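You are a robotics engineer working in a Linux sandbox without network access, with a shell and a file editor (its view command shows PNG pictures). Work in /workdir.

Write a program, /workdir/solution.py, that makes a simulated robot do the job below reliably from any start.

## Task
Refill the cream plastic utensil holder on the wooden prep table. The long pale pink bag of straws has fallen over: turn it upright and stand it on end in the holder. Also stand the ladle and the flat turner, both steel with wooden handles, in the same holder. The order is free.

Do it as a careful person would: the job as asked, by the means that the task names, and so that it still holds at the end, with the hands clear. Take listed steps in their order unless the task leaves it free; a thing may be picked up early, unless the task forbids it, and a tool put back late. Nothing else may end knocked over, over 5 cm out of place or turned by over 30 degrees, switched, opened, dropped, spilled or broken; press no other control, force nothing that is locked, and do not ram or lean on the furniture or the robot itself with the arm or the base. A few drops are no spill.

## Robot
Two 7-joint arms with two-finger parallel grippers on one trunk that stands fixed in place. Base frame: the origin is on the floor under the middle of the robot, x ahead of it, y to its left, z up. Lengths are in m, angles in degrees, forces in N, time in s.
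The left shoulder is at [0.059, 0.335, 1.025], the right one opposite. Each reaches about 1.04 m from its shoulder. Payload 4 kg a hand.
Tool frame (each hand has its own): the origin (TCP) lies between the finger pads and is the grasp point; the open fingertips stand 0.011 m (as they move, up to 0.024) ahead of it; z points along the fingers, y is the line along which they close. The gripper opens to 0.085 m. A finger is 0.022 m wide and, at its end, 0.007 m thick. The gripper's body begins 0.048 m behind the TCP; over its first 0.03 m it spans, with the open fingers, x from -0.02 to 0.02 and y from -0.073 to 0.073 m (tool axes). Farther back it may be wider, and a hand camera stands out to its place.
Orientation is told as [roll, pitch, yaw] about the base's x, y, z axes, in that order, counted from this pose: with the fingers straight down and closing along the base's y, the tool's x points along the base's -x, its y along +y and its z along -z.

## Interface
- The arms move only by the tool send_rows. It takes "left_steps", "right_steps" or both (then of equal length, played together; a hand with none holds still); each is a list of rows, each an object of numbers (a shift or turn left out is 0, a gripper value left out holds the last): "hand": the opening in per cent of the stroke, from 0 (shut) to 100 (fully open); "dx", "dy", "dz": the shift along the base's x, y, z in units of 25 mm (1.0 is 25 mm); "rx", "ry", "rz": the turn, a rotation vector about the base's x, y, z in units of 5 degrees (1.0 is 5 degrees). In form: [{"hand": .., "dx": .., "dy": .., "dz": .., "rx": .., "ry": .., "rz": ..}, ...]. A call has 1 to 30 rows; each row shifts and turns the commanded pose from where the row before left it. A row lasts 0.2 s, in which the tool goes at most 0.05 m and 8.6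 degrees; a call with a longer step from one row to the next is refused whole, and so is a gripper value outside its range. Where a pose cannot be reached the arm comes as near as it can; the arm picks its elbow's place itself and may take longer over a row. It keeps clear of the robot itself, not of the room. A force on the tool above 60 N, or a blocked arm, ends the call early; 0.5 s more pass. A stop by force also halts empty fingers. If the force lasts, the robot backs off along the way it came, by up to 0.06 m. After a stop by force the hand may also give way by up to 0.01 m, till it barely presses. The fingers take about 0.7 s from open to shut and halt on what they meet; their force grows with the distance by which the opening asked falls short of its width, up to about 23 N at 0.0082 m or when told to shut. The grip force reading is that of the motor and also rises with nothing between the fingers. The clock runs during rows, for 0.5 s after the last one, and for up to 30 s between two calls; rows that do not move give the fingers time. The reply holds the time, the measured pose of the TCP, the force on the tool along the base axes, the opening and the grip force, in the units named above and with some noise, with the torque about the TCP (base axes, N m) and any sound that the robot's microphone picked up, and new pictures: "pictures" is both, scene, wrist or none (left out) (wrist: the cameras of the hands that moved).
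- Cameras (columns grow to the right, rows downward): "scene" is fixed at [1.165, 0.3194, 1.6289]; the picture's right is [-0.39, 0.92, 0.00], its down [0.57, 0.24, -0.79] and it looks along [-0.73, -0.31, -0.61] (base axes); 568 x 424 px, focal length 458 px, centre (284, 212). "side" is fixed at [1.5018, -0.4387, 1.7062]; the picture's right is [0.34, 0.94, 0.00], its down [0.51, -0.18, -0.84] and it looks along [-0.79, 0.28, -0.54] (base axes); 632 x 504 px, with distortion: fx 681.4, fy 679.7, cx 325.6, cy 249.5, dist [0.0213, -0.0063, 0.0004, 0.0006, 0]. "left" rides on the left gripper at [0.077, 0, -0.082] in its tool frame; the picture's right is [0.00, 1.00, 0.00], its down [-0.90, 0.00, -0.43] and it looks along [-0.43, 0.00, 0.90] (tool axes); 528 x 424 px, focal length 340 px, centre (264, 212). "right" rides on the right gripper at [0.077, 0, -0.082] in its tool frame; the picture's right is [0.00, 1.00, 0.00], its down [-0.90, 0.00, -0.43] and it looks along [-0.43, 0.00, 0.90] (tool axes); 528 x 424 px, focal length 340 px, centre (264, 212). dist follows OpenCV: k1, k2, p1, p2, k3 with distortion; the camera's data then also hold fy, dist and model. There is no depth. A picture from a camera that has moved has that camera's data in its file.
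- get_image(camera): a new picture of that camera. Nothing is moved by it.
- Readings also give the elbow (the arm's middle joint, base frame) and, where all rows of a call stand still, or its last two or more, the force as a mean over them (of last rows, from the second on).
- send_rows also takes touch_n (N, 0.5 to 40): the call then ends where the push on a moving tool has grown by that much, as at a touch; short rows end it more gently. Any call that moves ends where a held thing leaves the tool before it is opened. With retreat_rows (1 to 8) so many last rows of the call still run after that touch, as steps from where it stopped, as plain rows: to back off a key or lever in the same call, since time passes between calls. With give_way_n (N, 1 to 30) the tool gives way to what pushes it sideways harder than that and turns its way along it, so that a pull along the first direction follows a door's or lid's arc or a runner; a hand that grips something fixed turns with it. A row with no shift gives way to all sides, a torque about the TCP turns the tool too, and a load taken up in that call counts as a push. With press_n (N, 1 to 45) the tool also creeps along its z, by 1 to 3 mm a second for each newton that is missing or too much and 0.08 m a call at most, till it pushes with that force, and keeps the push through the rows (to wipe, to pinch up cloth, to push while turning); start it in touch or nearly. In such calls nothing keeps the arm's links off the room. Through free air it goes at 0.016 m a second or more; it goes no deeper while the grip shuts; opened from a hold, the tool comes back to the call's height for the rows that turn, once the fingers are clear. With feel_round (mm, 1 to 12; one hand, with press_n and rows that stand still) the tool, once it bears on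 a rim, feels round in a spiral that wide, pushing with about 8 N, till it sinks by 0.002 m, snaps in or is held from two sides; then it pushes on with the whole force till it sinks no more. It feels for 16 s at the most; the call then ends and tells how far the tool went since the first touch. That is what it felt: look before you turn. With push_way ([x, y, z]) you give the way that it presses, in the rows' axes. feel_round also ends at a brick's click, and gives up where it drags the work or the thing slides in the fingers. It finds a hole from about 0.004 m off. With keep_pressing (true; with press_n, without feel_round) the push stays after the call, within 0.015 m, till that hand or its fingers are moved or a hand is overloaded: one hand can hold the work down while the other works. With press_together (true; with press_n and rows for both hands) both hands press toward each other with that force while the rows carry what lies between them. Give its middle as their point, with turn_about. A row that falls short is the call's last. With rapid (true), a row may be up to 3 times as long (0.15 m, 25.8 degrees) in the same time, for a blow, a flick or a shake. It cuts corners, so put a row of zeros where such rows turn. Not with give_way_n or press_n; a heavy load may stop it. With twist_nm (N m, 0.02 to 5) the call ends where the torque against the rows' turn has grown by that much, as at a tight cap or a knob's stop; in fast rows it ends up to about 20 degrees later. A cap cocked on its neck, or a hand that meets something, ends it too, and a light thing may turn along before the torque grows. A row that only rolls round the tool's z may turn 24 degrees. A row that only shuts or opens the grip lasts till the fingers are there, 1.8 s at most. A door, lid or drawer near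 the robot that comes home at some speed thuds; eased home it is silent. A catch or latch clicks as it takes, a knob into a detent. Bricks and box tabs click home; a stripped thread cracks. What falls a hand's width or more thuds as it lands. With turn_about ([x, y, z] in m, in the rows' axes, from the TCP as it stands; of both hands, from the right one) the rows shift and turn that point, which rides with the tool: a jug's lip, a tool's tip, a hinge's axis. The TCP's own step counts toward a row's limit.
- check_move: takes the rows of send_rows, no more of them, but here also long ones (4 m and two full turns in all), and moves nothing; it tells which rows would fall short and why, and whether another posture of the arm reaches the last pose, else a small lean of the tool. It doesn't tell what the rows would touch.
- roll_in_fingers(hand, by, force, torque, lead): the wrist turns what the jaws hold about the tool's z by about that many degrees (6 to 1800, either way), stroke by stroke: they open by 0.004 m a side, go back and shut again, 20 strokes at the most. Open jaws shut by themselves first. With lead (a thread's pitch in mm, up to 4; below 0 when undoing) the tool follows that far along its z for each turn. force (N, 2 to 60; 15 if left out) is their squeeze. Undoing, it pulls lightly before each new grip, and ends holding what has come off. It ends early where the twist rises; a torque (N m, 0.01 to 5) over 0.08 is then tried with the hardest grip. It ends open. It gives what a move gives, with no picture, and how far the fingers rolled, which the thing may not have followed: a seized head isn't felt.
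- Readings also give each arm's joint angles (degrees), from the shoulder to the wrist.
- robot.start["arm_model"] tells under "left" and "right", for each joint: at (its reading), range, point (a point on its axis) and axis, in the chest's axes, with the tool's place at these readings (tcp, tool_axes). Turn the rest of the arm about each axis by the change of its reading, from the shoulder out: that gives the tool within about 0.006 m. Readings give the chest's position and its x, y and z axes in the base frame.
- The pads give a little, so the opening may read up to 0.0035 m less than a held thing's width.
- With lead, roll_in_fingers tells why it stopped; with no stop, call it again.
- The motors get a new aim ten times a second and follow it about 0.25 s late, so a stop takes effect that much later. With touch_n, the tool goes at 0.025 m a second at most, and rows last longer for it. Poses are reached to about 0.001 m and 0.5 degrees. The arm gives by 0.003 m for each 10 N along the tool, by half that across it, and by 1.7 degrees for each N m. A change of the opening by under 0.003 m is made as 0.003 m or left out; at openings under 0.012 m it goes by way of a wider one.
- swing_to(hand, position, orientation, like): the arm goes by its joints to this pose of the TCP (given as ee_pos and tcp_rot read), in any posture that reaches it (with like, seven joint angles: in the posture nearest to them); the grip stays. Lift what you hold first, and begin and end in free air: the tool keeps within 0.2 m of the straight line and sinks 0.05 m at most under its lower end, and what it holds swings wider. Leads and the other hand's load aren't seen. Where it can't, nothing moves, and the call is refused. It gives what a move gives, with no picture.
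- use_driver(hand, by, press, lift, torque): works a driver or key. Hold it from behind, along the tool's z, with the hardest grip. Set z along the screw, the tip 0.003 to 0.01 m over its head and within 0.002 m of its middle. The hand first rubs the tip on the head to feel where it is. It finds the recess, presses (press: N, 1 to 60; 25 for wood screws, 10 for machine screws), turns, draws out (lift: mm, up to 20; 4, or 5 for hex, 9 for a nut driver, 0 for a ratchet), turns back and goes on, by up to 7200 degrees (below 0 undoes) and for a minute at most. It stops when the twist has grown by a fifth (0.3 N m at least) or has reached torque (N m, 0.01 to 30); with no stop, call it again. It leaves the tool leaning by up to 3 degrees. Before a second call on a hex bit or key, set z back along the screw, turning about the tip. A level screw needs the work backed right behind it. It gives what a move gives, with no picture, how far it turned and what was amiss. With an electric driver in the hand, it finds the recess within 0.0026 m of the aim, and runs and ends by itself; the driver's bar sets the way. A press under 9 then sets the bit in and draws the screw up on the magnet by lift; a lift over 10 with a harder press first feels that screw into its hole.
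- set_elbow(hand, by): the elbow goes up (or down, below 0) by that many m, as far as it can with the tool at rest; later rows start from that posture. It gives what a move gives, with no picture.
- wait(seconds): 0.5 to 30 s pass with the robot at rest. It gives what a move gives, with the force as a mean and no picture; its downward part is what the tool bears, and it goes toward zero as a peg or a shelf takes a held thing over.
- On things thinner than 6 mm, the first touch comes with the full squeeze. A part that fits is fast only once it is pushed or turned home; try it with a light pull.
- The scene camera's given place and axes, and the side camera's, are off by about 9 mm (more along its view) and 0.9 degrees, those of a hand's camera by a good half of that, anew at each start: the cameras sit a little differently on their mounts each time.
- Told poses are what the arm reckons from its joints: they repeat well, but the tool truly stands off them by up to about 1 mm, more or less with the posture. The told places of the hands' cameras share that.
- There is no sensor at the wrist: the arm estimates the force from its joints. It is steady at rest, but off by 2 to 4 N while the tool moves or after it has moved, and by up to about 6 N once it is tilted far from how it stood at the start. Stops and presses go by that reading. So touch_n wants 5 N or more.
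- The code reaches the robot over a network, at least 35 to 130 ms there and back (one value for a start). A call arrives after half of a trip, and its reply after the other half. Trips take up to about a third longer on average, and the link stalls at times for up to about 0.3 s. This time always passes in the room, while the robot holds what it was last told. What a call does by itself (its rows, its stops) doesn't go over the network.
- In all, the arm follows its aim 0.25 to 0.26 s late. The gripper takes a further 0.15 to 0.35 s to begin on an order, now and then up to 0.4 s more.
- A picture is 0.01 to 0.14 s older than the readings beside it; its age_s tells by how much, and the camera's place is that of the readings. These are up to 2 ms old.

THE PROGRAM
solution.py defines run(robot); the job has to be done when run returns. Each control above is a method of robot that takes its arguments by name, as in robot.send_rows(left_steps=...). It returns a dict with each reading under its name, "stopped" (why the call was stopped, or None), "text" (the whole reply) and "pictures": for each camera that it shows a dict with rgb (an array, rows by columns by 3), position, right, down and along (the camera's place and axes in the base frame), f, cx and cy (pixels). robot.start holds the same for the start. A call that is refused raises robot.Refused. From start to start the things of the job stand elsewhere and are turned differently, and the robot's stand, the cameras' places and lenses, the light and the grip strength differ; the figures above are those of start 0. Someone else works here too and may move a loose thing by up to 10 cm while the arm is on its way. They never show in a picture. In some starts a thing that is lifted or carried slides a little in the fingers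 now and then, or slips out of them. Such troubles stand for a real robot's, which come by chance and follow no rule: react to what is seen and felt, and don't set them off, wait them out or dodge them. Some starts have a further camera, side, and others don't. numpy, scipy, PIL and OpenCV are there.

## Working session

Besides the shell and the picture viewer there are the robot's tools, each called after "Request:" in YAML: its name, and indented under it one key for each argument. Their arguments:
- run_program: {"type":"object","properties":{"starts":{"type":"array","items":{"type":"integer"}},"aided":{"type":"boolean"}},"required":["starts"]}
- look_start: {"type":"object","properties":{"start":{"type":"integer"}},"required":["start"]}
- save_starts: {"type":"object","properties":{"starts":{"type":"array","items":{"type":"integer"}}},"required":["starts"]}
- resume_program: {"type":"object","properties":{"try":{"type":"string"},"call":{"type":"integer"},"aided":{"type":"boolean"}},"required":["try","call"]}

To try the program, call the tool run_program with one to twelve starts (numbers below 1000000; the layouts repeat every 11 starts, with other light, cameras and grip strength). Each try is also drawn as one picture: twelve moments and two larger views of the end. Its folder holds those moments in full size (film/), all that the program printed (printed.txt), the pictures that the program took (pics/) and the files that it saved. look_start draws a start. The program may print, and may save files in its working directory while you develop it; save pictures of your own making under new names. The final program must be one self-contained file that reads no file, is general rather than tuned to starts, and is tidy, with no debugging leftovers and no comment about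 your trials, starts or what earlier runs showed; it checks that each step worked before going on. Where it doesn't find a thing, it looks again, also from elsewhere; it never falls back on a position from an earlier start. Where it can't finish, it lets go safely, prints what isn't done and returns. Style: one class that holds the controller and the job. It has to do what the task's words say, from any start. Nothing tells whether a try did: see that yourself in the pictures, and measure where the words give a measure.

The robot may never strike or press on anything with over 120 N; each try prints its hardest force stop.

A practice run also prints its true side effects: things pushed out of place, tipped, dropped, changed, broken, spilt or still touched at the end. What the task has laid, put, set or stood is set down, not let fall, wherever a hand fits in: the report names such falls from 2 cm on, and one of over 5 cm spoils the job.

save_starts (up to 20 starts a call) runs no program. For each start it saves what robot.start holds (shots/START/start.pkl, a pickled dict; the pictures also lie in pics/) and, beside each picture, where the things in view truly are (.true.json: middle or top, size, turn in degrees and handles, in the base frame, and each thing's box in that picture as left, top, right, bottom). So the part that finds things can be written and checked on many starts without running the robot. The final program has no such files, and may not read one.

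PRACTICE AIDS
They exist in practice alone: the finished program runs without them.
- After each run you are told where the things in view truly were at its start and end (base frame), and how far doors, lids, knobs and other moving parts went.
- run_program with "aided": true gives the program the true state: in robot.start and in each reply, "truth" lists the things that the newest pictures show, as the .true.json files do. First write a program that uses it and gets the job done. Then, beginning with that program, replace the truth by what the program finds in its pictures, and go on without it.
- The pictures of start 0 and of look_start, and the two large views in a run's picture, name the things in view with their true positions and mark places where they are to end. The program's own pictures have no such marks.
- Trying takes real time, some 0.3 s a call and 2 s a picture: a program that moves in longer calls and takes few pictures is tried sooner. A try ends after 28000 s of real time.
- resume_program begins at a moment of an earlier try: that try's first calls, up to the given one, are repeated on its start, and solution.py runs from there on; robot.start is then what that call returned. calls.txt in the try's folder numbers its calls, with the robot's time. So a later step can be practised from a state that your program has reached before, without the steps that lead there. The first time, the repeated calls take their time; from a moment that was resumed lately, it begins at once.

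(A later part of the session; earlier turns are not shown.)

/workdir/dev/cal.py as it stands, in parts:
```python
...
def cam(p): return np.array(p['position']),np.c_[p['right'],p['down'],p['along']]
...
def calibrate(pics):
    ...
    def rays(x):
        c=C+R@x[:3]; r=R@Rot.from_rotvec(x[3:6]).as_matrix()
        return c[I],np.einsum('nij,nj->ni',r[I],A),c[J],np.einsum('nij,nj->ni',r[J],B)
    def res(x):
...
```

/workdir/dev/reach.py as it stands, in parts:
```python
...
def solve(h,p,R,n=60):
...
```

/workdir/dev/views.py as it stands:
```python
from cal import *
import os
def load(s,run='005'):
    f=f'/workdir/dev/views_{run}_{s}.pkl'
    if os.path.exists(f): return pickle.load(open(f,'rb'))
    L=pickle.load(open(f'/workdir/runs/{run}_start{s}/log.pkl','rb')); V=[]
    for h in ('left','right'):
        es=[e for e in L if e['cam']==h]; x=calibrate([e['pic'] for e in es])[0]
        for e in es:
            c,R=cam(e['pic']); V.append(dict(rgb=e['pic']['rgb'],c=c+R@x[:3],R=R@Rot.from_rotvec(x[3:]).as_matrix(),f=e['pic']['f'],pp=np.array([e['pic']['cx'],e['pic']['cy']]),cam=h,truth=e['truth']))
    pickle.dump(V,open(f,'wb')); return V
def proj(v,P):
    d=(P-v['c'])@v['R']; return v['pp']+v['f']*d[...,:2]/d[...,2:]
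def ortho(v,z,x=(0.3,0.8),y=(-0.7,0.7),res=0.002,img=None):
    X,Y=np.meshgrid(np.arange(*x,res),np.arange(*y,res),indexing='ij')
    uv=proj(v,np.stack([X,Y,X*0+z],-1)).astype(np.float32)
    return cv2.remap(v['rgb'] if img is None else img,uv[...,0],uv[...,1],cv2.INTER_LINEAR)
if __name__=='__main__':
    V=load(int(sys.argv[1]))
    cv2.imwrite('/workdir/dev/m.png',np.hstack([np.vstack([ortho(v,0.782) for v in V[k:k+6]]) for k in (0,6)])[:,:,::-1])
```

View /workdir/dev/m.png

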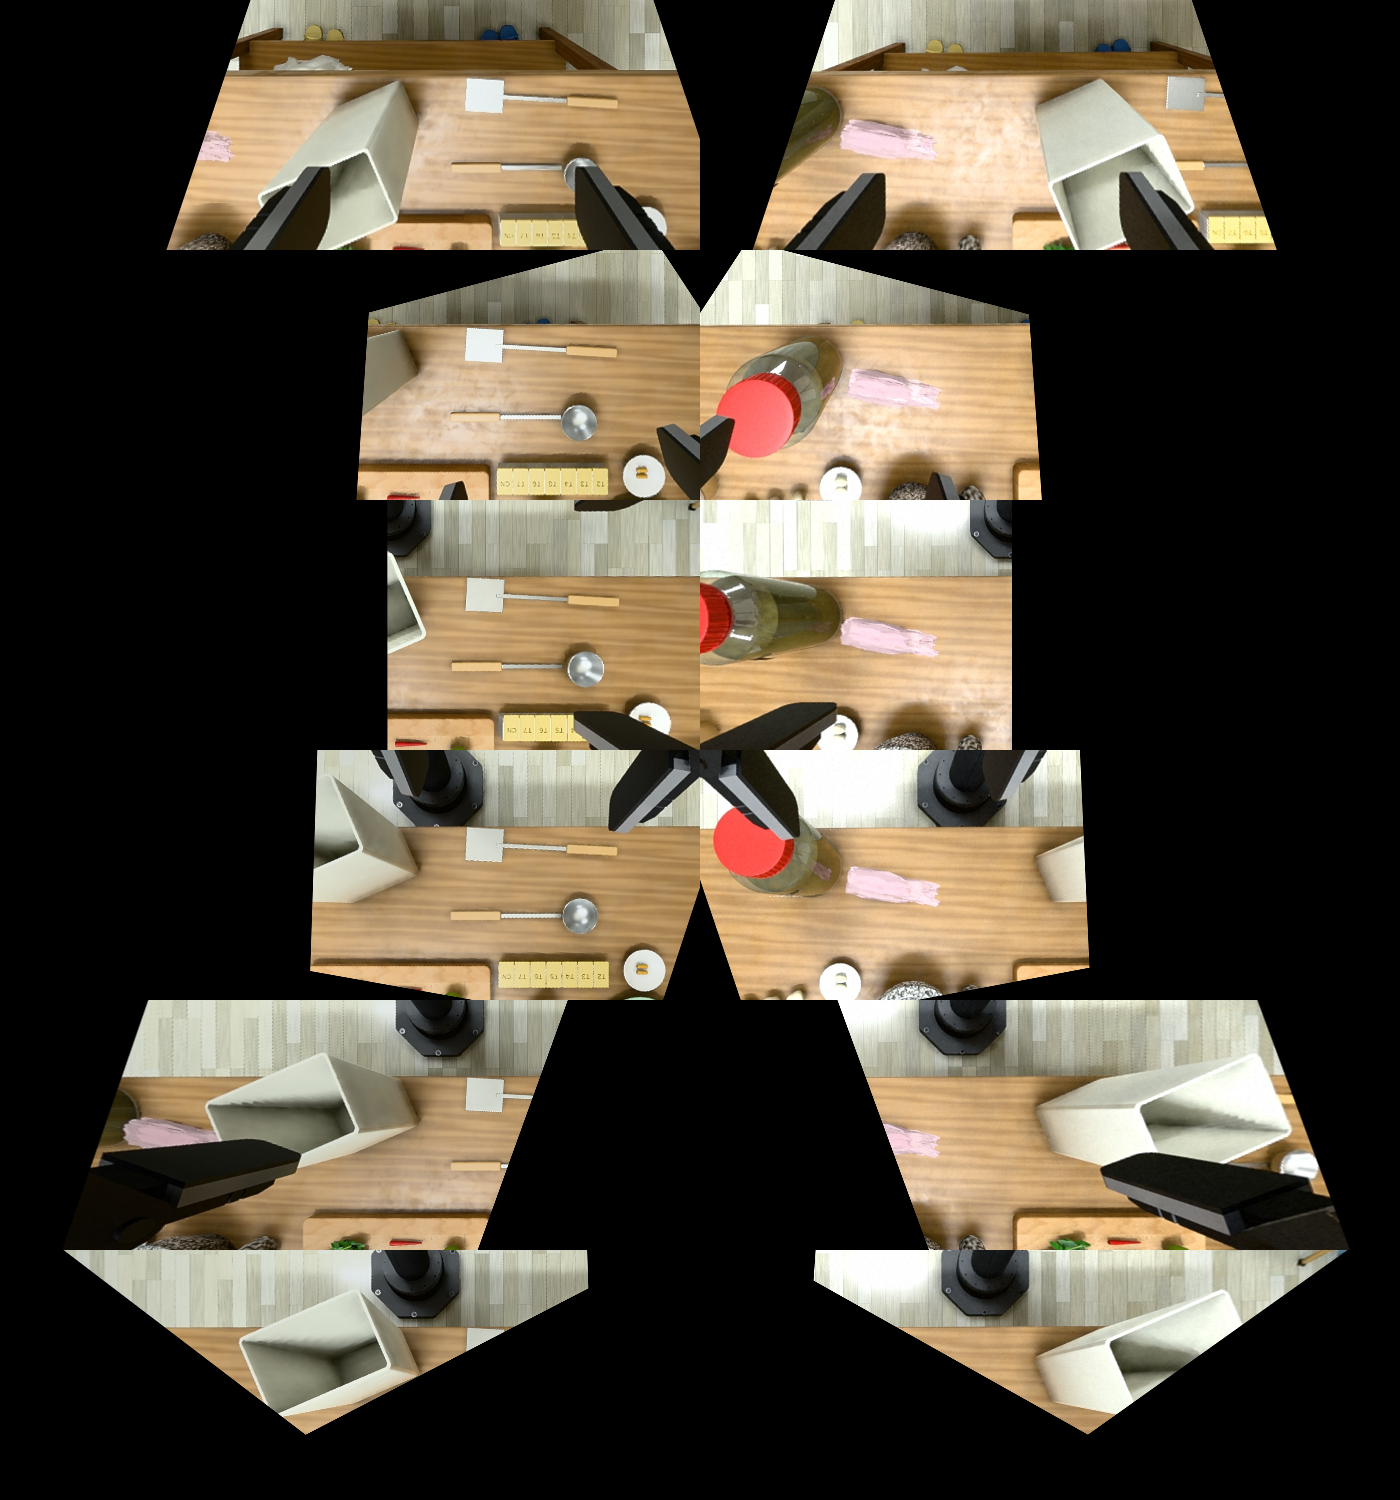

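```bash
cd /workdir/dev; cat > meas.py <<'E'
from views import *
L=pickle.load(open('/workdir/runs/005_start0/log.pkl','rb')); L2=pickle.load(open('/workdir/runs/002_start0/log.pkl','rb'))
pics=[e['pic'] for e in L if e['cam']=='left']+[e['pic'] for e in L2[3:7]]
x=calibrate(pics)[0]; print(x)
V=[]
for p in pics:
    c,R=cam(p); V.append(dict(rgb=p['rgb'],c=c+R@x[:3],R=R@Rot.from_rotvec(x[3:]).as_matrix(),f=p['f'],pp=np.array([p['cx'],p['cy']])))
def grid(im,x0,y0,res):
    im=im.copy()
    for y in np.arange(0.18,0.51,0.02):
        c=int(round((y-y0)/res)); cv2.line(im,(c,0),(c,12),(0,0,255),1); cv2.putText(im,'%d'%round(y*1000),(c+2,22),0,0.35,(0,0,255))
    for k in range(1,10): cv2.line(im,(0,k*25),(8,k*25),(0,0,255),1)
    return im
res=0.0004
rows=[]
for k in (1,6,7,8,9):
    rows.append(np.hstack([grid(ortho(V[k],z,(x0-0.04,x0+0.04),(0.18,0.5),res),x0,0.18,res) for z,x0 in ((0.803,0.58),(0.785,0.47))]))
    print(k,V[k]['c'])
cv2.imwrite('m.png',np.vstack(rows)[:,:,::-1])
E
python3 meas.py
```

```text
[ 0.00190443 -0.00225546  0.0104811   0.00170184  0.00307622  0.00321633]
1 [0.39797397 0.34171963 1.21167356]
6 [0.44564278 0.34259791 1.0716597 ]
7 [0.5050598  0.27231589 0.97116712]
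8 [0.50456311 0.42279574 0.9719645 ]
9 [0.40549895 0.42263394 0.97137904]
```

View /workdir/dev/m.png

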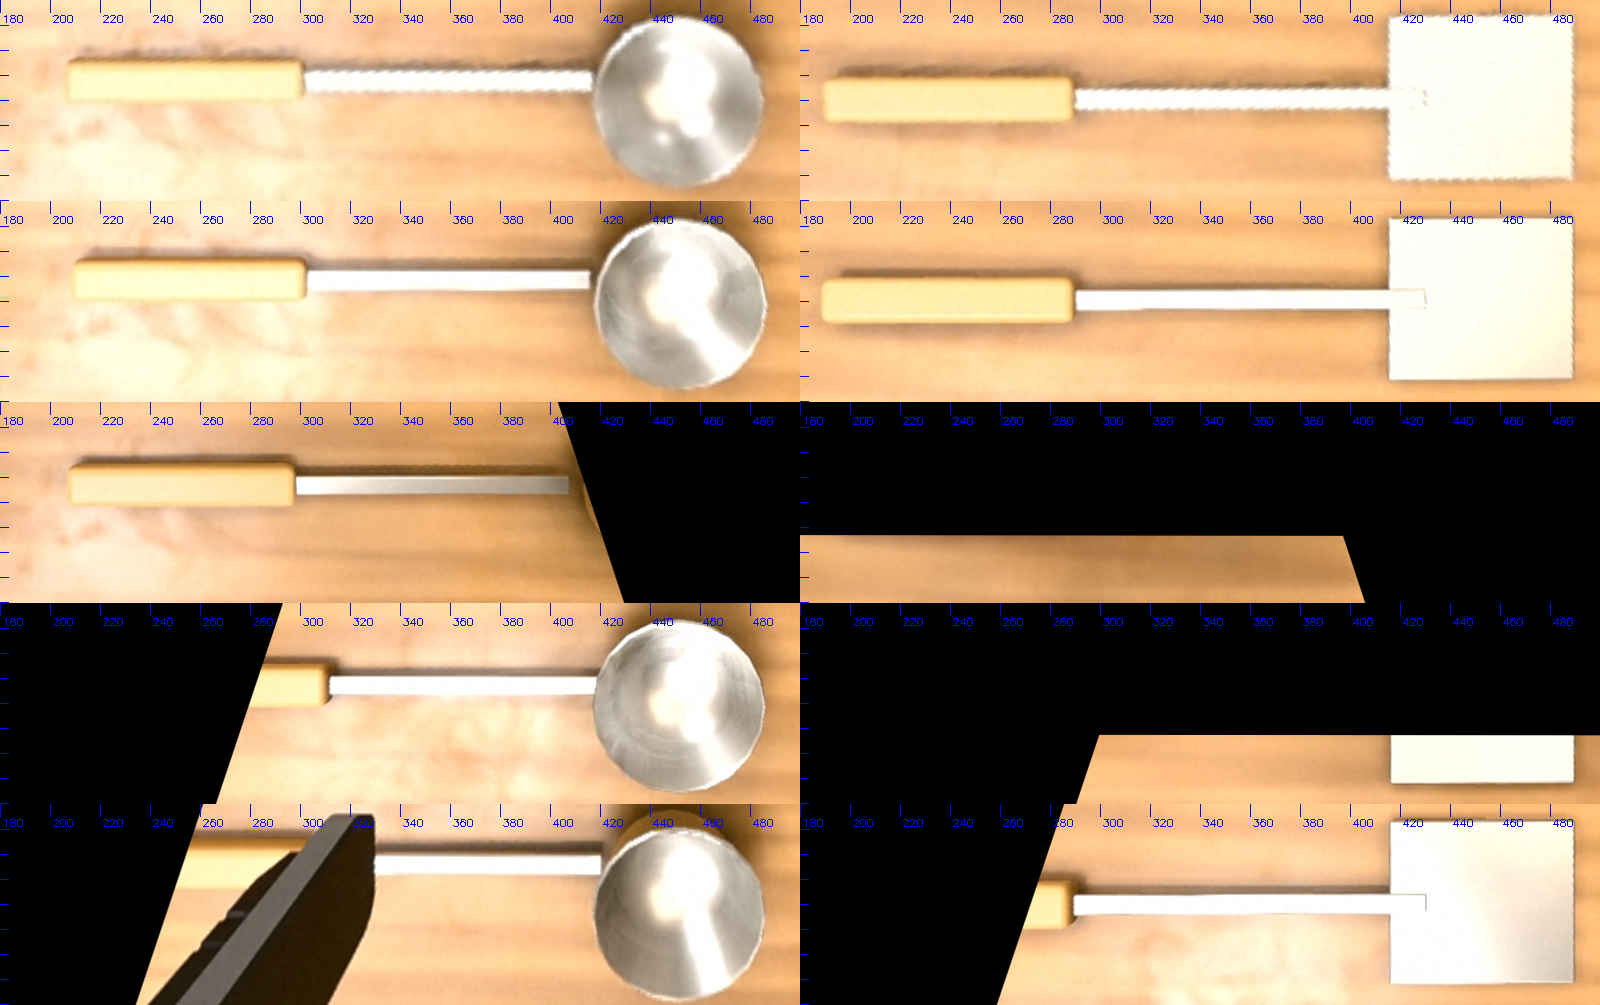

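```bash
cd /workdir/dev
cat > col.py <<'E'
import pickle, json, numpy as np, cv2
def pj(p,P):
    d=P-p['position']; z=d@p['along']; return np.stack([p['cx']+p['f']*(d@p['right'])/z,p['cy']+p['f']*(d@p['down'])/z],-1)
def ch(px):
    l=np.log(px.reshape(-1,3)+8.); return '%5.2f %5.2f %3d'%(np.median(l[:,0]-l[:,1]),np.median(l[:,2]-l[:,1]),np.median(px.reshape(-1,3)[:,1]))
def at(p,P,k=3):
    u,v=pj(p,np.array(P)).round().astype(int); return p['rgb'][max(0,v-k):v+k+1,max(0,u-k):u+k+1]
print('R: table | bag foot | bag top | floor  || L: table | blade | handle')
for i in range(20):
    s=pickle.load(open(f'../shots/{i}/start.pkl','rb')); T={t['name']:t for t in json.load(open(f'../shots/{i}/pics/000_scene.true.json'))['things']}
    r,l=s['pictures']['right'],s['pictures']['left']
    def tab(p):
        px=p['rgb'][130:300].reshape(-1,3).astype(float); m=(px[:,0]>1.15*px[:,1])&(px[:,1]>1.2*px[:,2]); return px[m]
    b=np.array(T['straw bag']['centre']); y=np.radians(T['straw bag']['yaw']-90); u=np.array([np.cos(y),np.sin(y),0])
    t=np.array(T['turner']['centre']); y=np.radians(T['turner']['yaw']); w=np.array([np.cos(y),np.sin(y),0])
    print('%2d'%i,' | '.join([ch(tab(r)),ch(at(r,b-0.045*u)),ch(at(r,b+0.055*u)),ch(r['rgb'][40:70])]),'||',' | '.join([ch(tab(l)),ch(at(l,t+0.11*w)),ch(at(l,t-0.1*w,1))]))
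E
python3 col.py
```

```text
R: table | bag foot | bag top | floor  || L: table | blade | handle
 0  0.27 -0.38 166 |  0.24 -0.01 198 |  0.17 -0.04 214 |  0.10 -0.20 178 ||  0.27 -0.37 171 |  0.08 -0.11 200 |  0.12 -0.30 225
 1  0.22 -0.34 134 |  0.16  0.04 150 |  0.15  0.03 182 |  0.02 -0.09 175 ||  0.25 -0.39 148 |  0.00 -0.03 201 |  0.28 -0.53 131
 2  0.22 -0.34 146 |  0.19  0.04 189 |  0.16  0.02 178 |  0.02 -0.09 155 ||  0.26 -0.36 143 |  0.02  0.00 250 |  0.23 -0.38 192
 3  0.19 -0.31 164 |  0.17  0.03 199 |  0.13  0.01 205 |  0.02 -0.13 155 ||  0.20 -0.31 182 | -0.01 -0.04 194 |  0.11 -0.28 227
 4  0.22 -0.36 132 |  0.20  0.03 179 |  0.15  0.00 183 |  0.03 -0.14 129 ||  0.21 -0.34 159 | -0.03 -0.02 249 |  0.11 -0.33 228
 5  0.20 -0.36 159 |  0.17  0.02 209 |  0.14 -0.01 204 | -0.01 -0.11 169 ||  0.20 -0.36 149 | -0.04  0.01 172 |  0.13 -0.25 208
 6  0.21 -0.37 156 |  0.14  0.05 220 |  0.06  0.02 239 |  0.01 -0.12 167 ||  0.21 -0.38 144 | -0.03  0.00 240 |  0.17 -0.35 189
 7  0.19 -0.32 158 |  0.17  0.05 197 |  0.12  0.01 200 | -0.02 -0.08 153 ||  0.19 -0.32 147 | -0.06  0.04 183 |  0.14 -0.28 206
 8  0.22 -0.32 179 |  0.17  0.03 213 |  0.12  0.01 225 |  0.03 -0.12 177 ||  0.22 -0.35 165 |  0.00 -0.05 178 |  0.16 -0.29 205
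 9  0.18 -0.38 127 |  0.14  0.06 202 |  0.08  0.02 217 | -0.05 -0.08 148 ||  0.18 -0.37 135 | -0.04  0.01 249 |  0.14 -0.36 198
10  0.24 -0.39 137 |  0.17  0.02 214 |  0.14 -0.00 220 |  0.03 -0.11 186 ||  0.19 -0.37 167 | -0.06 -0.02 191 |  0.18 -0.38 148
11  0.25 -0.37 155 |  0.24 -0.02 184 |  0.16 -0.05 202 |  0.08 -0.19 153 ||  0.23 -0.39 165 | -0.00 -0.06 207 |  0.14 -0.21 215
12  0.23 -0.32 154 |  0.21  0.02 194 |  0.16  0.00 205 |  0.04 -0.11 176 ||  0.21 -0.36 162 | -0.03 -0.00 215 |  0.13 -0.22 219
13  0.21 -0.31 147 |  0.17  0.07 198 |  0.12  0.05 201 |  0.02 -0.09 155 ||  0.26 -0.38 129 |  0.00  0.00 230 |  0.21 -0.37 181
14  0.21 -0.30 149 |  0.18  0.03 182 |  0.15  0.02 183 |  0.02 -0.12 139 ||  0.22 -0.31 161 | -0.01  0.02 190 |  0.21 -0.36 147
15  0.22 -0.36 141 |  0.19  0.00 174 |  0.12 -0.02 191 |  0.02 -0.13 145 ||  0.22 -0.36 158 | -0.03 -0.00 238 |  0.16 -0.28 212
16  0.25 -0.35 185 |  0.12  0.02 225 |  0.12  0.00 225 |  0.06 -0.11 208 ||  0.21 -0.32 179 | -0.01 -0.01 228 |  0.10 -0.20 230
17  0.23 -0.35 156 |  0.20  0.02 202 |  0.17  0.01 198 |  0.03 -0.11 185 ||  0.22 -0.37 161 | -0.01 -0.01 255 |  0.18 -0.36 206
18  0.23 -0.35 148 |  0.18  0.02 183 |  0.16  0.01 184 |  0.03 -0.13 156 ||  0.24 -0.37 168 |  0.02 -0.08 183 |  0.18 -0.29 211
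19  0.21 -0.32 156 |  0.19  0.05 199 |  0.13  0.02 214 |  0.00 -0.07 166 ||  0.24 -0.31 164 | -0.01  0.02 204 |  0.17 -0.29 213
```

```bash
cd /workdir/dev; cat > p0_head.py <<'E'
"""Refill the utensil holder: stand the bag of straws, the ladle and the turner in it.

Poses are 4x4 matrices in the base frame. A thing's own frame has its origin at the end it is to
stand on, z toward its other end, x out of its flat face and y across its width. The holder's
frame lies in the middle of its underside, with x along its length.
"""
import itertools

import cv2
import numpy as np
from scipy import ndimage, optimize
from scipy.spatial.transform import Rotation

X, Y, Z = np.eye(3)
HANDS = ("left", "right")
SIDE = {"left": 1, "right": -1}
STROKE = 0.085


def box(x, y, z):
    """Corners of the box that spans the three ranges."""
    return np.array(list(itertools.product(x, y, z)), float)


def ring(radius, x, z):
    """A circle in the plane of a thing's flat face, at the given x and round the given z."""
    angle = np.linspace(0, 2 * np.pi, 20, endpoint=False)
    return np.c_[np.full(20, x), radius * np.cos(angle), z + radius * np.sin(angle)]


def rounded(half_x, half_y, radius, z):
    """A level rectangle with rounded corners."""
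    angle = np.radians([90 * k + a for k in range(4) for a in (0.1, 30, 60, 89.9)])
    way = np.c_[np.cos(angle), np.sin(angle)]
    return np.c_[np.sign(way) * [half_x - radius, half_y - radius] + radius * way, np.full(16, z)]


USUAL_TABLE_HEIGHT = 0.78
RIM, FLOOR = 0.21, 0.004
OUTER, INNER = np.array([0.075, 0.05]), np.array([0.071, 0.046])
LENGTH = {"bag": 0.19, "ladle": 0.284, "turner": 0.30}

# Each thing as a list of convex parts. A utensil's parts are its handle, shaft and head.
PARTS = {
    "holder": [np.r_[rounded(*OUTER, 0.008, 0), rounded(*OUTER, 0.008, RIM)],
               rounded(*INNER, 0.004, RIM)],
    "bag": [np.r_[box((-0.016, 0.016), (-0.028, 0.028), (0, 0.11)),
                  box((-0.011, 0.011), (-0.023, 0.023), (0.19,))]],
    "ladle": [box((-0.004, 0.004), (-0.009, 0.009), (0.184, 0.284)),
              box((-0.001, 0.001), (-0.004, 0.004), (0.064, 0.184)),
              np.r_[ring(0.034, 0.022, 0.034), ring(0.028, 0.007, 0.034),
                    ring(0.012, -0.004, 0.034)]],
    "turner": [box((-0.004, 0.004), (-0.009, 0.009), (0.2, 0.3)),
               box((-0.001, 0.001), (-0.004, 0.004), (0.074, 0.2)),
               box((-0.003, -0.001), (-0.033, 0.033), (0, 0.074))],
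}


def unit(vector):
    return vector / np.linalg.norm(vector, axis=-1, keepdims=True)


def shift(vector):
    pose = np.eye(4)
    pose[:3, 3] = vector
    return pose


def turn(axis, degrees, about=(0, 0, 0)):
    """The motion that turns about an axis through a point."""
    pose = np.eye(4)
    pose[:3, :3] = Rotation.from_rotvec(np.radians(degrees) * unit(axis)).as_matrix()
    pose[:3, 3] = about - pose[:3, :3] @ about
    return pose


def frame(origin, z, x):
    """The pose with the given origin and z, and its x as near to the given one as can be."""
    z = unit(z)
    x = unit(x - z * (x @ z))
    pose = shift(origin)
    pose[:3, :3] = np.c_[x, np.cross(z, x), z]
    return pose


def level(degrees):
    return np.array([np.cos(np.radians(degrees)), np.sin(np.radians(degrees)), 0])


def bearing(vector):
    return np.degrees(np.arctan2(vector[1], vector[0]))


def place(pose, points):
    return points @ pose[:3, :3].T + pose[:3, 3]


def difference(start, end):
    """The shift and the rotation vector that lead from one pose to another."""
    spin = Rotation.from_matrix(end[:3, :3] @ start[:3, :3].T).as_rotvec()
    return end[:3, 3] - start[:3, 3], spin


def blend(start, end, share):
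    move, spin = difference(start, end)
    pose = shift(start[:3, 3] + share * move)
    pose[:3, :3] = Rotation.from_rotvec(share * spin).as_matrix() @ start[:3, :3]
    return pose


def project(view, points):
    """Pixel positions of base-frame points; those behind the camera land far outside."""
    local = (points - view["pose"][:3, 3]) @ view["pose"][:3, :3]
    pixels = view["centre"] + view["f"] * local[..., :2] / np.maximum(local[..., 2:], 1e-3)
    return np.clip(pixels, -5000, 5000).astype(np.float32)


def sample(image, pixels):
    """The image's values at a 2-d array of pixel positions, zero outside it."""
    return cv2.remap(image, pixels.astype(np.float32), None, cv2.INTER_LINEAR)


def silhouette(view, points):
    """The mask of the points' convex hull in a view."""
    mask = np.zeros(view["rgb"].shape[:2], np.uint8)
    cv2.fillConvexPoly(mask, cv2.convexHull(np.int32(project(view, points) * 8)), 1, shift=3)
    return mask


def fingertip(opening):
    """How far the fingertips stand ahead of the TCP; they swing forward as they shut."""
    return min(0.024, np.sqrt(0.0572 ** 2 - (opening / 2 - 0.005) ** 2) - 0.032)


def gripper_boxes(opening):
    """Boxes round a hand, as (low corner, high corner) in the tool frame."""
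    half, tip = opening / 2, fingertip(opening)
    spans = [(-0.011, 0.011, half + 0.013, tip - 0.036, tip),
             (-0.018, 0.018, half + 0.021, tip - 0.044, tip - 0.036),
             (-0.020, 0.020, 0.8 * half + 0.037, -0.045, tip - 0.044),
             (-0.020, 0.020, 0.4 * half + 0.058, -0.098, -0.045),
             (-0.036, 0.036, 0.038, -0.310, -0.078),
             (-0.055, -0.03, 0.022, -0.128, -0.080),
             (0.0300, 0.099, 0.022, -0.132, -0.076),
             (0.0300, 0.086, 0.046, -0.172, -0.138)]
    return np.array([[(x0, -y, z0), (x1, y, z1)] for x0, x1, y, z0, z1 in spans])


E
cat > p2_see.py <<'E'
    # ---------------------------------------------------------------- pictures

    def make_view(self, hand, picture, opening):
        """A hand camera's picture with its corrected pose and the maps that the finders use."""
        told = shift(picture["position"])
        told[:3, :3] = np.c_[picture["right"], picture["down"], picture["along"]]
        view = {"rgb": picture["rgb"], "pose": told @ self.mount_error[hand], "f": picture["f"],
                "centre": np.array([picture["cx"], picture["cy"]]) - 0.5}
        logs = np.log(cv2.GaussianBlur(np.float32(picture["rgb"]), (0, 0), 0.8) + 8)
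        light, red, blue = logs[..., 1], logs[..., 0] - logs[..., 1], logs[..., 2] - logs[..., 1]
        view["colour"] = np.dstack([light, 2 * red, 2 * blue])
        view["edges"] = self.edge_tensor(view["colour"])
        lit = (light > np.log(75)) & (red < 0.6)
        view["pink"] = np.float32(lit & (red > 0.04) & (blue > -0.13) & (red + blue > 0.055))
        view["grey"] = np.float32(lit * np.clip((0.4 - np.abs(red - blue)) / 0.25, 0, 1))
        view["wood"] = np.float32(lit & (red > 0.08) & (red + blue < 0.05) & (blue < -0.12))
        strange = (light < np.log(80)) | (red > 0.55) | ((red < 0.1) & (blue < -0.35))
        view["clutter"] = np.float32(cv2.morphologyEx(np.uint8(strange), cv2.MORPH_CLOSE,
                                                      np.ones((9, 9))))
        tool = told @ np.linalg.inv(CAMERA_MOUNT)
        half, tip = opening / 2, fingertip(opening)
        fingers = 0
        for side in (1, -1):
            finger = np.r_[box((-0.012, 0.012), (half, half + 0.014), (tip, tip - 0.04)),
                           box((-0.02, 0.02), (half, half + 0.03), (tip - 0.04,)),
                           box((-0.02, 0.02), (0.005, 0.075), (-0.06,))]
            fingers = fingers | silhouette(view, place(tool, finger * [1, side, 1]))
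        view["clear"] = np.float32(cv2.dilate(fingers, np.ones((11, 11))) == 0)
        return view

    @staticmethod
    def edge_tensor(colour):
        """The products (xx, xy, yy) of the colour gradients, summed over the channels."""
        across = cv2.Sobel(colour, cv2.CV_32F, 1, 0, scale=1 / 8)
        down = cv2.Sobel(colour, cv2.CV_32F, 0, 1, scale=1 / 8)
        return np.dstack([(across ** 2).sum(2), (across * down).sum(2), (down ** 2).sum(2)])

    def calibrate(self, hand, views):
        """Find how the camera sits on its mount from features that several views share."""
        sift, features = cv2.SIFT_create(contrastThreshold=0.015), []
        for view in views:
            mask = cv2.erode(np.uint8(view["clear"]), np.ones((31, 31)))
            spots, codes = sift.detectAndCompute(cv2.cvtColor(view["rgb"], cv2.COLOR_RGB2GRAY), mask)
            rays = (np.array([spot.pt for spot in spots]) - view["centre"]) / view["f"]
            features.append((np.c_[rays, np.ones(len(rays))], codes))
        matches = [(i, j, features[i][0][best.queryIdx], features[j][0][best.trainIdx])
                   for i, j in itertools.combinations(range(len(views)), 2)
                   for best, second in cv2.BFMatcher().knnMatch(features[i][1], features[j][1], k=2)
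                   if best.distance < 0.75 * second.distance]
        first, second, rays_first, rays_second = map(np.array, zip(*matches))
        poses = np.array([view["pose"] for view in views])

        def error_pose(values):
            pose = shift(values[:3])
            pose[:3, :3] = Rotation.from_rotvec(values[3:]).as_matrix()
            return pose

        def misses(values):
            true = poses @ error_pose(values)
            one = np.einsum("nij,nj->ni", true[first, :3, :3], rays_first)
            other = np.einsum("nij,nj->ni", true[second, :3, :3], rays_second)
            baseline = true[second, :3, 3] - true[first, :3, 3]
            normals = np.c_[np.cross(baseline, one), np.cross(baseline, other)]
            return views[0]["f"] * (normals[:, :3] * other).sum(1) / np.linalg.norm(normals, axis=1)

        values = np.zeros(6)
        for pixels in (5, 2, 0.7, 0.4):
            keep = np.abs(misses(values)) < 5 * pixels
            values = optimize.least_squares(lambda v: np.r_[misses(v)[keep], 50 * v], values,
                                            loss="cauchy", f_scale=pixels, x_scale=0.01).x
        self.mount_error[hand] = self.mount_error[hand] @ error_pose(values)

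    def without_holder(self, view):
        """The view with the holder masked, for finding what lies on the table."""
        hidden = cv2.dilate(silhouette(view, place(self.holder, PARTS["holder"][0])), np.ones((5, 5)))
        return dict(view, clear=view["clear"] * (hidden == 0))

    def from_above(self, views, height, read):
        """The mean of what read(view, pixels) gives over a level plane, and the views per cell."""
        cells = self.cells + (self.table + height) * Z
        total, count = 0, 0
        for view in views:
            pixels = project(view, cells)
            seen = cv2.erode(np.float32(sample(view["clear"], pixels) > 0.99), np.ones((3, 3)))
            total = total + np.atleast_3d(read(view, pixels)) * seen[..., None]
            count = count + seen
        return total / np.maximum(count, 1)[..., None], count

    def sweep(self, views, height, edges, tones, yaws):
        """The best few places (spot, yaw) for a flat pattern of edges and grey or coloured spots.

        edges holds (x, y, bearing of the edge) and tones (x, y, weight of greyness).
        """
        def read(view, pixels):
            xx, xy, yy = cv2.split(self.edge_tensor(sample(view["colour"], pixels)))
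            strength = xx + yy + 0.03 ** 2
            return np.dstack([(xx - yy) / strength, 2 * xy / strength, sample(view["grey"], pixels)])

        maps = cv2.split(cv2.GaussianBlur(self.from_above(views, height, read)[0], (0, 0), 0.7))
        half = int(np.hypot(*np.r_[edges, tones][:, :2].T).max() / CELL) + 2
        best = np.full(maps[0].shape, -np.inf)
        best_yaw = np.zeros_like(best)
        for yaw in yaws:
            doubled = np.radians(2 * (edges[:, 2] + yaw))
            layers = ((edges, np.cos(doubled) / len(edges)), (edges, -np.sin(doubled) / len(edges)),
                      (tones, tones[:, 2]))
            score = 0
            for image, (spots, weights) in zip(maps, layers):
                kernel = np.zeros((2 * half + 1, 2 * half + 1), np.float32)
                index = np.rint(spots[:, :2] @ turn(Z, yaw)[:2, :2].T / CELL).astype(int) + half
                np.add.at(kernel, tuple(index.T), weights)
                score = score + cv2.filter2D(image, -1, kernel, borderType=cv2.BORDER_CONSTANT)
            best_yaw[score > best] = yaw
            best = np.maximum(best, score)
        peaks = np.argwhere(best == ndimage.maximum_filter(best, 9))
        peaks = peaks[np.argsort(-best[tuple(peaks.T)])[:5]]
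        return [(self.cells[i, j] + self.table * Z, best_yaw[i, j]) for i, j in peaks]

    @staticmethod
    def outline(view, name, pose):
        """Points along the outline of each part of a thing, their image normals and their parts."""
        points, normals, owners = [], [], []
        for index, part in enumerate(PARTS[name]):
            corners = place(pose, part)
            corners = corners[cv2.convexHull(project(view, corners), returnPoints=False)[:, 0]]
            loop = np.r_[corners, corners[:1]]
            run = np.r_[0, np.cumsum(np.linalg.norm(np.diff(loop, axis=0), axis=1))]
            stops = np.arange(0.002, run[-1], 0.005)
            points.append(np.column_stack([np.interp(stops, run, axis) for axis in loop.T]))
            along = np.diff(project(view, loop), axis=0)[np.searchsorted(run, stops) - 1]
            normals.append(unit(along[:, ::-1] * [1, -1] + 1e-9))
            owners.append(np.full(len(stops), index))
        return np.concatenate(points), np.concatenate(normals), np.concatenate(owners)

    def fit_edges(self, views, name, pose, twists, reaches=(10, 6, 4, 3, 2, 2)):
        """Pull a thing's outline onto the pictures' edges, moving it only by the given twists.

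        A twist is (shift, rotation, point turned about). Returns the pose and, for each part, the
        share of its visible outline that lies on an edge.
        """
        for reach in reaches:
            offsets = np.arange(-reach, reach + 0.1, 0.5)
            found = []
            for view in views:
                points, normals, owners = self.outline(view, name, pose)
                pixels = project(view, points)
                probes = pixels[:, None] + offsets[:, None] * normals[:, None]
                nx, ny = normals.T
                tensor = sample(view["edges"], probes)
                across = (tensor * np.c_[nx * nx, 2 * nx * ny, ny * ny][:, None]).sum(2)
                edge = np.sqrt(np.maximum(2 * across - tensor[..., 0] - tensor[..., 2], 0))
                crest = (edge > np.roll(edge, 1, 1)) & (edge >= np.roll(edge, -1, 1))
                crest[:, [0, -1]] = False
                merit = crest * edge / (edge + 0.03) * np.exp(-(offsets / reach) ** 2)
                best = merit.argmax(1)
                strength = (crest * edge)[np.arange(len(best)), best]
                slopes = [((project(view, points + 1e-3 * (move + np.cross(spin, points - about)))
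                            - pixels) * normals).sum(1) * 1e3 for move, spin, about in twists]
                seen = sample(view["clear"], probes).min(1) > 0.99
                found.append(np.column_stack([offsets[best], strength, owners, *slopes])[seen])
            found = np.concatenate(found)
            miss, strength, owners, slopes = *found[:, :3].T, found[:, 3:]
            steps = np.zeros(len(twists))
            for _ in range(5):
                left = miss - slopes @ steps
                weight = strength ** 2 / (strength ** 2 + 0.02 ** 2) / (1 + (4 * left / reach) ** 2)
                steps = np.linalg.solve(slopes.T * weight @ slopes + 1e3 * np.eye(len(twists)),
                                        slopes.T * weight @ miss)
            for step, (move, spin, about) in zip(steps, twists):
                motion = turn(spin, np.degrees(step), about) if spin.any() else shift(step * move)
                pose = motion @ pose
        hit = (np.abs(left) < 1.3) & (strength > 0.012)
        return pose, np.array([hit[owners == part].sum() / max(20, (owners == part).sum())
                               for part in range(len(PARTS[name]))])

    @staticmethod
    def flat_twists(centre):
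        """The ways in which a thing can move on the table."""
        return [(X, 0 * X, centre), (Y, 0 * X, centre), (0 * X, Z, centre)]

    # ---------------------------------------------------------------- finding things

    def find_holder(self, views, guess=None):
        """The holder's pose, near a guess if it is still there, else anywhere; or None."""
        def fitted(pose):
            pose, support = self.fit_edges(views, "holder", pose, self.flat_twists(pose[:3, 3]))
            return support.mean(), pose

        support, pose = (0, None) if guess is None else fitted(guess)
        if support < 0.6:
            a, b = (OUTER + INNER) / 2
            edges = np.array([(x, y, 0) for x in np.linspace(-0.065, 0.065, 27) for y in (-b, b)]
                             + [(x, y, 90) for y in np.linspace(-0.04, 0.04, 17) for x in (-a, a)])
            tones = np.array([(x, y, 0.3 / len(edges)) for x, y, _ in edges])
            spots = self.sweep(views, RIM, edges, tones, range(0, 180, 5))
            support, pose = max((fitted(frame(spot, Z, level(yaw))) for spot, yaw in spots),
                                key=lambda fit: fit[0])
        self.trace("holder", support)
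        return pose if support > 0.45 else None

    def fit_lying(self, views, name, pose):
        """Fit a utensil that lies on the table; returns how well it fits and its pose."""
        middle = place(pose, LENGTH[name] / 2 * Z)
        pose, support = self.fit_edges(views, name, pose, self.flat_twists(middle))
        return min(support.mean(), 1.5 * support.min()), pose

    def find_utensils(self, views):
        """The poses of the utensils that lie on the table in these views, by name."""
        views = [self.without_holder(view) for view in views]
        handle, shaft = np.linspace(0.005, 0.095, 19), np.linspace(-0.11, -0.005, 22)
        edges = np.array([(x, y, 0) for x in handle for y in (-0.009, 0.009)]
                         + [(x, y, 0) for x in shaft for y in (-0.004, 0.004)])
        tones = np.array([(x, 0, 1 / 44) for x in shaft] + [(x, 0, -1 / 76) for x in handle]
                         + [(x, y, -1 / 176) for x in shaft for y in (-0.012, 0.012)])
        fits = []
        for spot, yaw in self.sweep(views, 0.005, edges, tones, range(0, 360, 4)):
            for name, face in (("turner", 1), ("ladle", 1), ("ladle", -1)):
                pose = frame(spot + 0.004 * Z, level(yaw), face * Z)
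                pose = pose @ shift((0.1 - LENGTH[name]) * Z)
                if face < 0:
                    pose = pose @ turn(Y, 4.8, LENGTH[name] * Z)
                fits.append((*self.fit_lying(views, name, pose), name))
        found = {}
        for support, pose, name in sorted(fits, key=lambda fit: -fit[0]):
            self.trace(name, support, pose[2, 0], pose[:3, 3])
            taken = any(np.linalg.norm(pose[:3, 3] - other[:3, 3]) < 0.04 for other in found.values())
            if support > 0.5 and name not in found and not taken:
                found[name] = pose
        return found

    def find_bag(self, views):
        """The pose of the bag lying on the table, or None. Its empty, paler end is the top."""
        def read(view, pixels):
            pink = sample(view["pink"], pixels)
            return np.dstack([pink, pink * sample(view["colour"], pixels)[..., 1:].sum(2)])

        maps, count = self.from_above([self.without_holder(view) for view in views], 0.018, read)
        mask = ndimage.binary_opening(ndimage.binary_closing(maps[..., 0] > 0.5), iterations=2)
        labels, number = ndimage.label(mask)
        for label in np.argsort(-np.bincount(labels.ravel())[1:])[:min(number, 3)] + 1:
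            blob = labels == label
            spots = self.cells[blob]
            along = np.linalg.svd(spots - spots.mean(0), full_matrices=False)[2][0]
            low, high = np.percentile((spots - spots.mean(0)) @ along, [0.5, 99.5])
            middle = spots.mean(0) + (low + high) / 2 * along
            width = len(spots) * CELL ** 2 / (high - low)
            whole = count[ndimage.binary_dilation(blob, iterations=4)].min() > 0
            self.trace("bag", high - low, width, whole, np.average((spots - middle) @ along, weights=maps[blob][:, 1]))
            if whole and 0.14 < high - low < 0.23 and 0.025 < width < 0.08:
                if np.average((spots - middle) @ along, weights=maps[blob][:, 1]) > 0:
                    along = -along
                return frame(middle + (self.table + 0.015) * Z - LENGTH["bag"] / 2 * along, along, Z)
        return None

    def find_clutter(self, views):
        """Points on the other things that stand on the table: what no view sees through."""
        heights = np.arange(0.01, 0.26, 0.02)
        spots = self.cells[::4, ::4].reshape(-1, 3)
        points = spots[:, None] + (self.table + heights)[:, None] * Z
        hits, seen = 0, 0
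        for view in map(self.without_holder, views):
            pixels = project(view, points)
            clear = sample(view["clear"], pixels) > 0.99
            hits, seen = hits + clear * (sample(view["clutter"], pixels) > 0.5), seen + clear
        solid = (seen >= 2) & (hits >= 0.8 * seen)
        grounded = np.cumsum(~solid, axis=1) <= 2
        solid &= grounded & solid[:, :2].any(1, keepdims=True)
        return points[np.cumsum(solid[:, ::-1], axis=1)[:, ::-1] > 0]

E
cat > tsee.py <<'E'
import pickle, sys, time
src=open('p0_head.py').read()+'''
CELL=0.0025
CAMERA_MOUNT = frame(np.array([0.077, 0, -0.082]), np.array([-0.43, 0, 0.903]), Y)
class Job:
    def __init__(self):
        self.mount_error={h:np.eye(4) for h in HANDS}; self.table=0.78; self.verbose=False
        self.cells=np.stack(np.meshgrid(np.arange(0.25,0.9,CELL),np.arange(-0.8,0.8,CELL),[0],indexing='ij'),-1)[:,:,0]
    def trace(self,*a):
        if self.verbose: print('   ',*[np.round(x,3) if not isinstance(x,str) else x for x in a])
'''+open('p2_see.py').read()
exec(src)
import json
for s in map(int,sys.argv[1:]):
    L=pickle.load(open(f'../runs/005_start{s}/log.pkl','rb')); j=Job(); j.verbose=len(sys.argv)==2
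    T={t['name']:t for t in json.load(open(f'../shots/{s}/pics/000_scene.true.json'))['things']}
    t0=time.time()
    for h in HANDS: j.calibrate(h,[j.make_view(h,e['pic'],0.085) for e in L if e['cam']==h])
    V=[j.make_view(e['cam'],e['pic'],0.085) for e in L]; t1=time.time()
    j.holder=j.find_holder(V); t2=time.time()
    p,sup=j.fit_edges(V,'holder',j.holder,j.flat_twists(j.holder[:3,3])+[(Z,0*Z,Z)],(3,2,2))
    U=j.find_utensils(V); t3=time.time(); U['straw bag']=j.find_bag(V); C=j.find_clutter(V); t4=time.time()
    print(s,'holder',((j.holder[:2,3]-T['utensil holder']['centre'][:2])*1000).round(1),round((bearing(j.holder[:3,0])-T['utensil holder']['yaw']+90)%180-90,1),sup.round(2),'z',p[2,3].round(4),np.diff([t0,t1,t2,t3,t4]).round(1))
    for n,p in U.items():
        c=place(p,LENGTH[n.split()[-1]]/2*Z); print('    ',n,((c[:2]-T[n]['centre'][:2])*1000).round(1),round((bearing(-p[:3,2])-T[n]['yaw']+180)%360-180,1),p[2,0].round(2))
    im=(j.from_above(V,0,lambda v,px:np.float32(sample(v['rgb'],px)))[0]).astype(np.uint8).copy()
    for p in C[np.argsort(C[:,2])]:
        k=int((p[2]-0.78)/0.25*255); cv2.circle(im,(int((p[1]+0.8)/CELL),int((p[0]-0.25)/CELL)),1,(0,k,255-k),-1)
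    cv2.imwrite(f'o{s}.png',im[:,:,::-1])
E
python3 tsee.py 6; python3 tsee.py 0 2 4 5 9; python3 -c "
import cv2,numpy as np
I=[cv2.imread(f'o{s}.png') for s in (0,2,4,5,6,9)]
cv2.imwrite('m.png',np.hstack([np.vstack(I[:3]),np.vstack(I[3:])]))"
```

```text
    holder 0.762
    ladle 0.852 1.0 [0.631 0.486 0.784]
    turner 0.836 1.0 [0.487 0.231 0.784]
    turner 0.509 1.0 [0.632 0.501 0.784]
    ladle 0.415 -0.996 [0.627 0.484 0.808]
    ladle 0.399 -0.996 [0.489 0.247 0.808]
    turner 0.359 1.0 [0.717 0.299 0.784]
    ladle 0.331 1.0 [ 0.717 -0.005  0.784]
    ladle 0.318 1.0 [0.718 0.287 0.784]
    turner 0.235 1.0 [ 0.716 -0.021  0.784]
    ladle 0.233 1.0 [0.488 0.248 0.784]
    ladle 0.227 1.0 [0.726 0.115 0.784]
    ladle 0.21 -0.996 [ 0.707 -0.003  0.808]
    ladle 0.174 -0.996 [0.709 0.281 0.808]
    ladle 0.147 -0.996 [0.722 0.113 0.808]
    turner 0.111 1.0 [0.724 0.101 0.784]
0 holder [-0.3  0.6] -0.2 [0.76 0.54] z 0.7819 [1.4 1.1 3.4 0.2]
     turner [-1.1  0.8] -0.1 1.0
     ladle [-0.7  1.3] -0.1 1.0
     straw bag [-2.2 -8.1] 90.5 1.0
2 holder [ 0. -1.] 0.3 [0.9  0.92] z 0.7801 [1.2 1.1 3.3 0.2]
     ladle [ 0.3 -0.2] 0.0 1.0
     turner [ 0.  -0.7] 0.6 1.0Traceback (most recent call last):
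    return bound(*args, **kwds)
numpy._core._exceptions._UFuncOutputCastingError: Cannot cast ufunc 'multiply' output from dtype('float64') to dtype('bool') with casting rule 'same_kind'

During handling of the above exception, another exception occurred:

Traceback (most recent call last):
  File "/workdir/dev/tsee.py", line 22, in <module>
    U=j.find_utensils(V); t3=time.time(); U['straw bag']=j.find_bag(V); C=j.find_clutter(V); t4=time.time()
                                                         ~~~~~~~~~~^^^
  File "<string>", line 405, in find_bag
  File "<string>", line 157, in trace
numpy._core._exceptions._UFuncOutputCastingError: Cannot cast ufunc 'multiply' output from dtype('float64') to dtype('bool') with casting rule 'same_kind'
Traceback (most recent call last):
  File "/workdir/dev/tsee.py", line 25, in <module>
    c=place(p,LENGTH[n.split()[-1]]/2*Z); print('    ',n,((c[:2]-T[n]['centre'][:2])*1000).round(1),round((bearing(-p[:3,2])-T[n]['yaw']+180)%360-180,1),p[2,0].round(2))
  File "<string>", line 95, in place
TypeError: 'NoneType' object is not subscriptable
[ WARN:0@0.012] global loadsave.cpp:275 findDecoder imread_('o2.png'): can't open/read file: check file path/integrity
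[ WARN:0@0.012] global loadsave.cpp:275 findDecoder imread_('o4.png'): can't open/read file: check file path/integrity
[ WARN:0@0.012] global loadsave.cpp:275 findDecoder imread_('o5.png'): can't open/read file: check file path/integrity
[ WARN:0@0.012] global loadsave.cpp:275 findDecoder imread_('o6.png'): can't open/read file: check file path/integrity
[ WARN:0@0.012] global loadsave.cpp:275 findDecoder imread_('o9.png'): can't open/read file: check file path/integrity
Traceback (most recent call last):
  File "<string>", line 4, in <module>
    cv2.imwrite('m.png',np.hstack([np.vstack(I[:3]),np.vstack(I[3:])]))
                                   ~~~~~~~~~^^^^^^^
ValueError: all the input arrays must have same number of dimensions, but the array at index 0 has 3 dimension(s) and the array at index 1 has 2 dimension(s)
```

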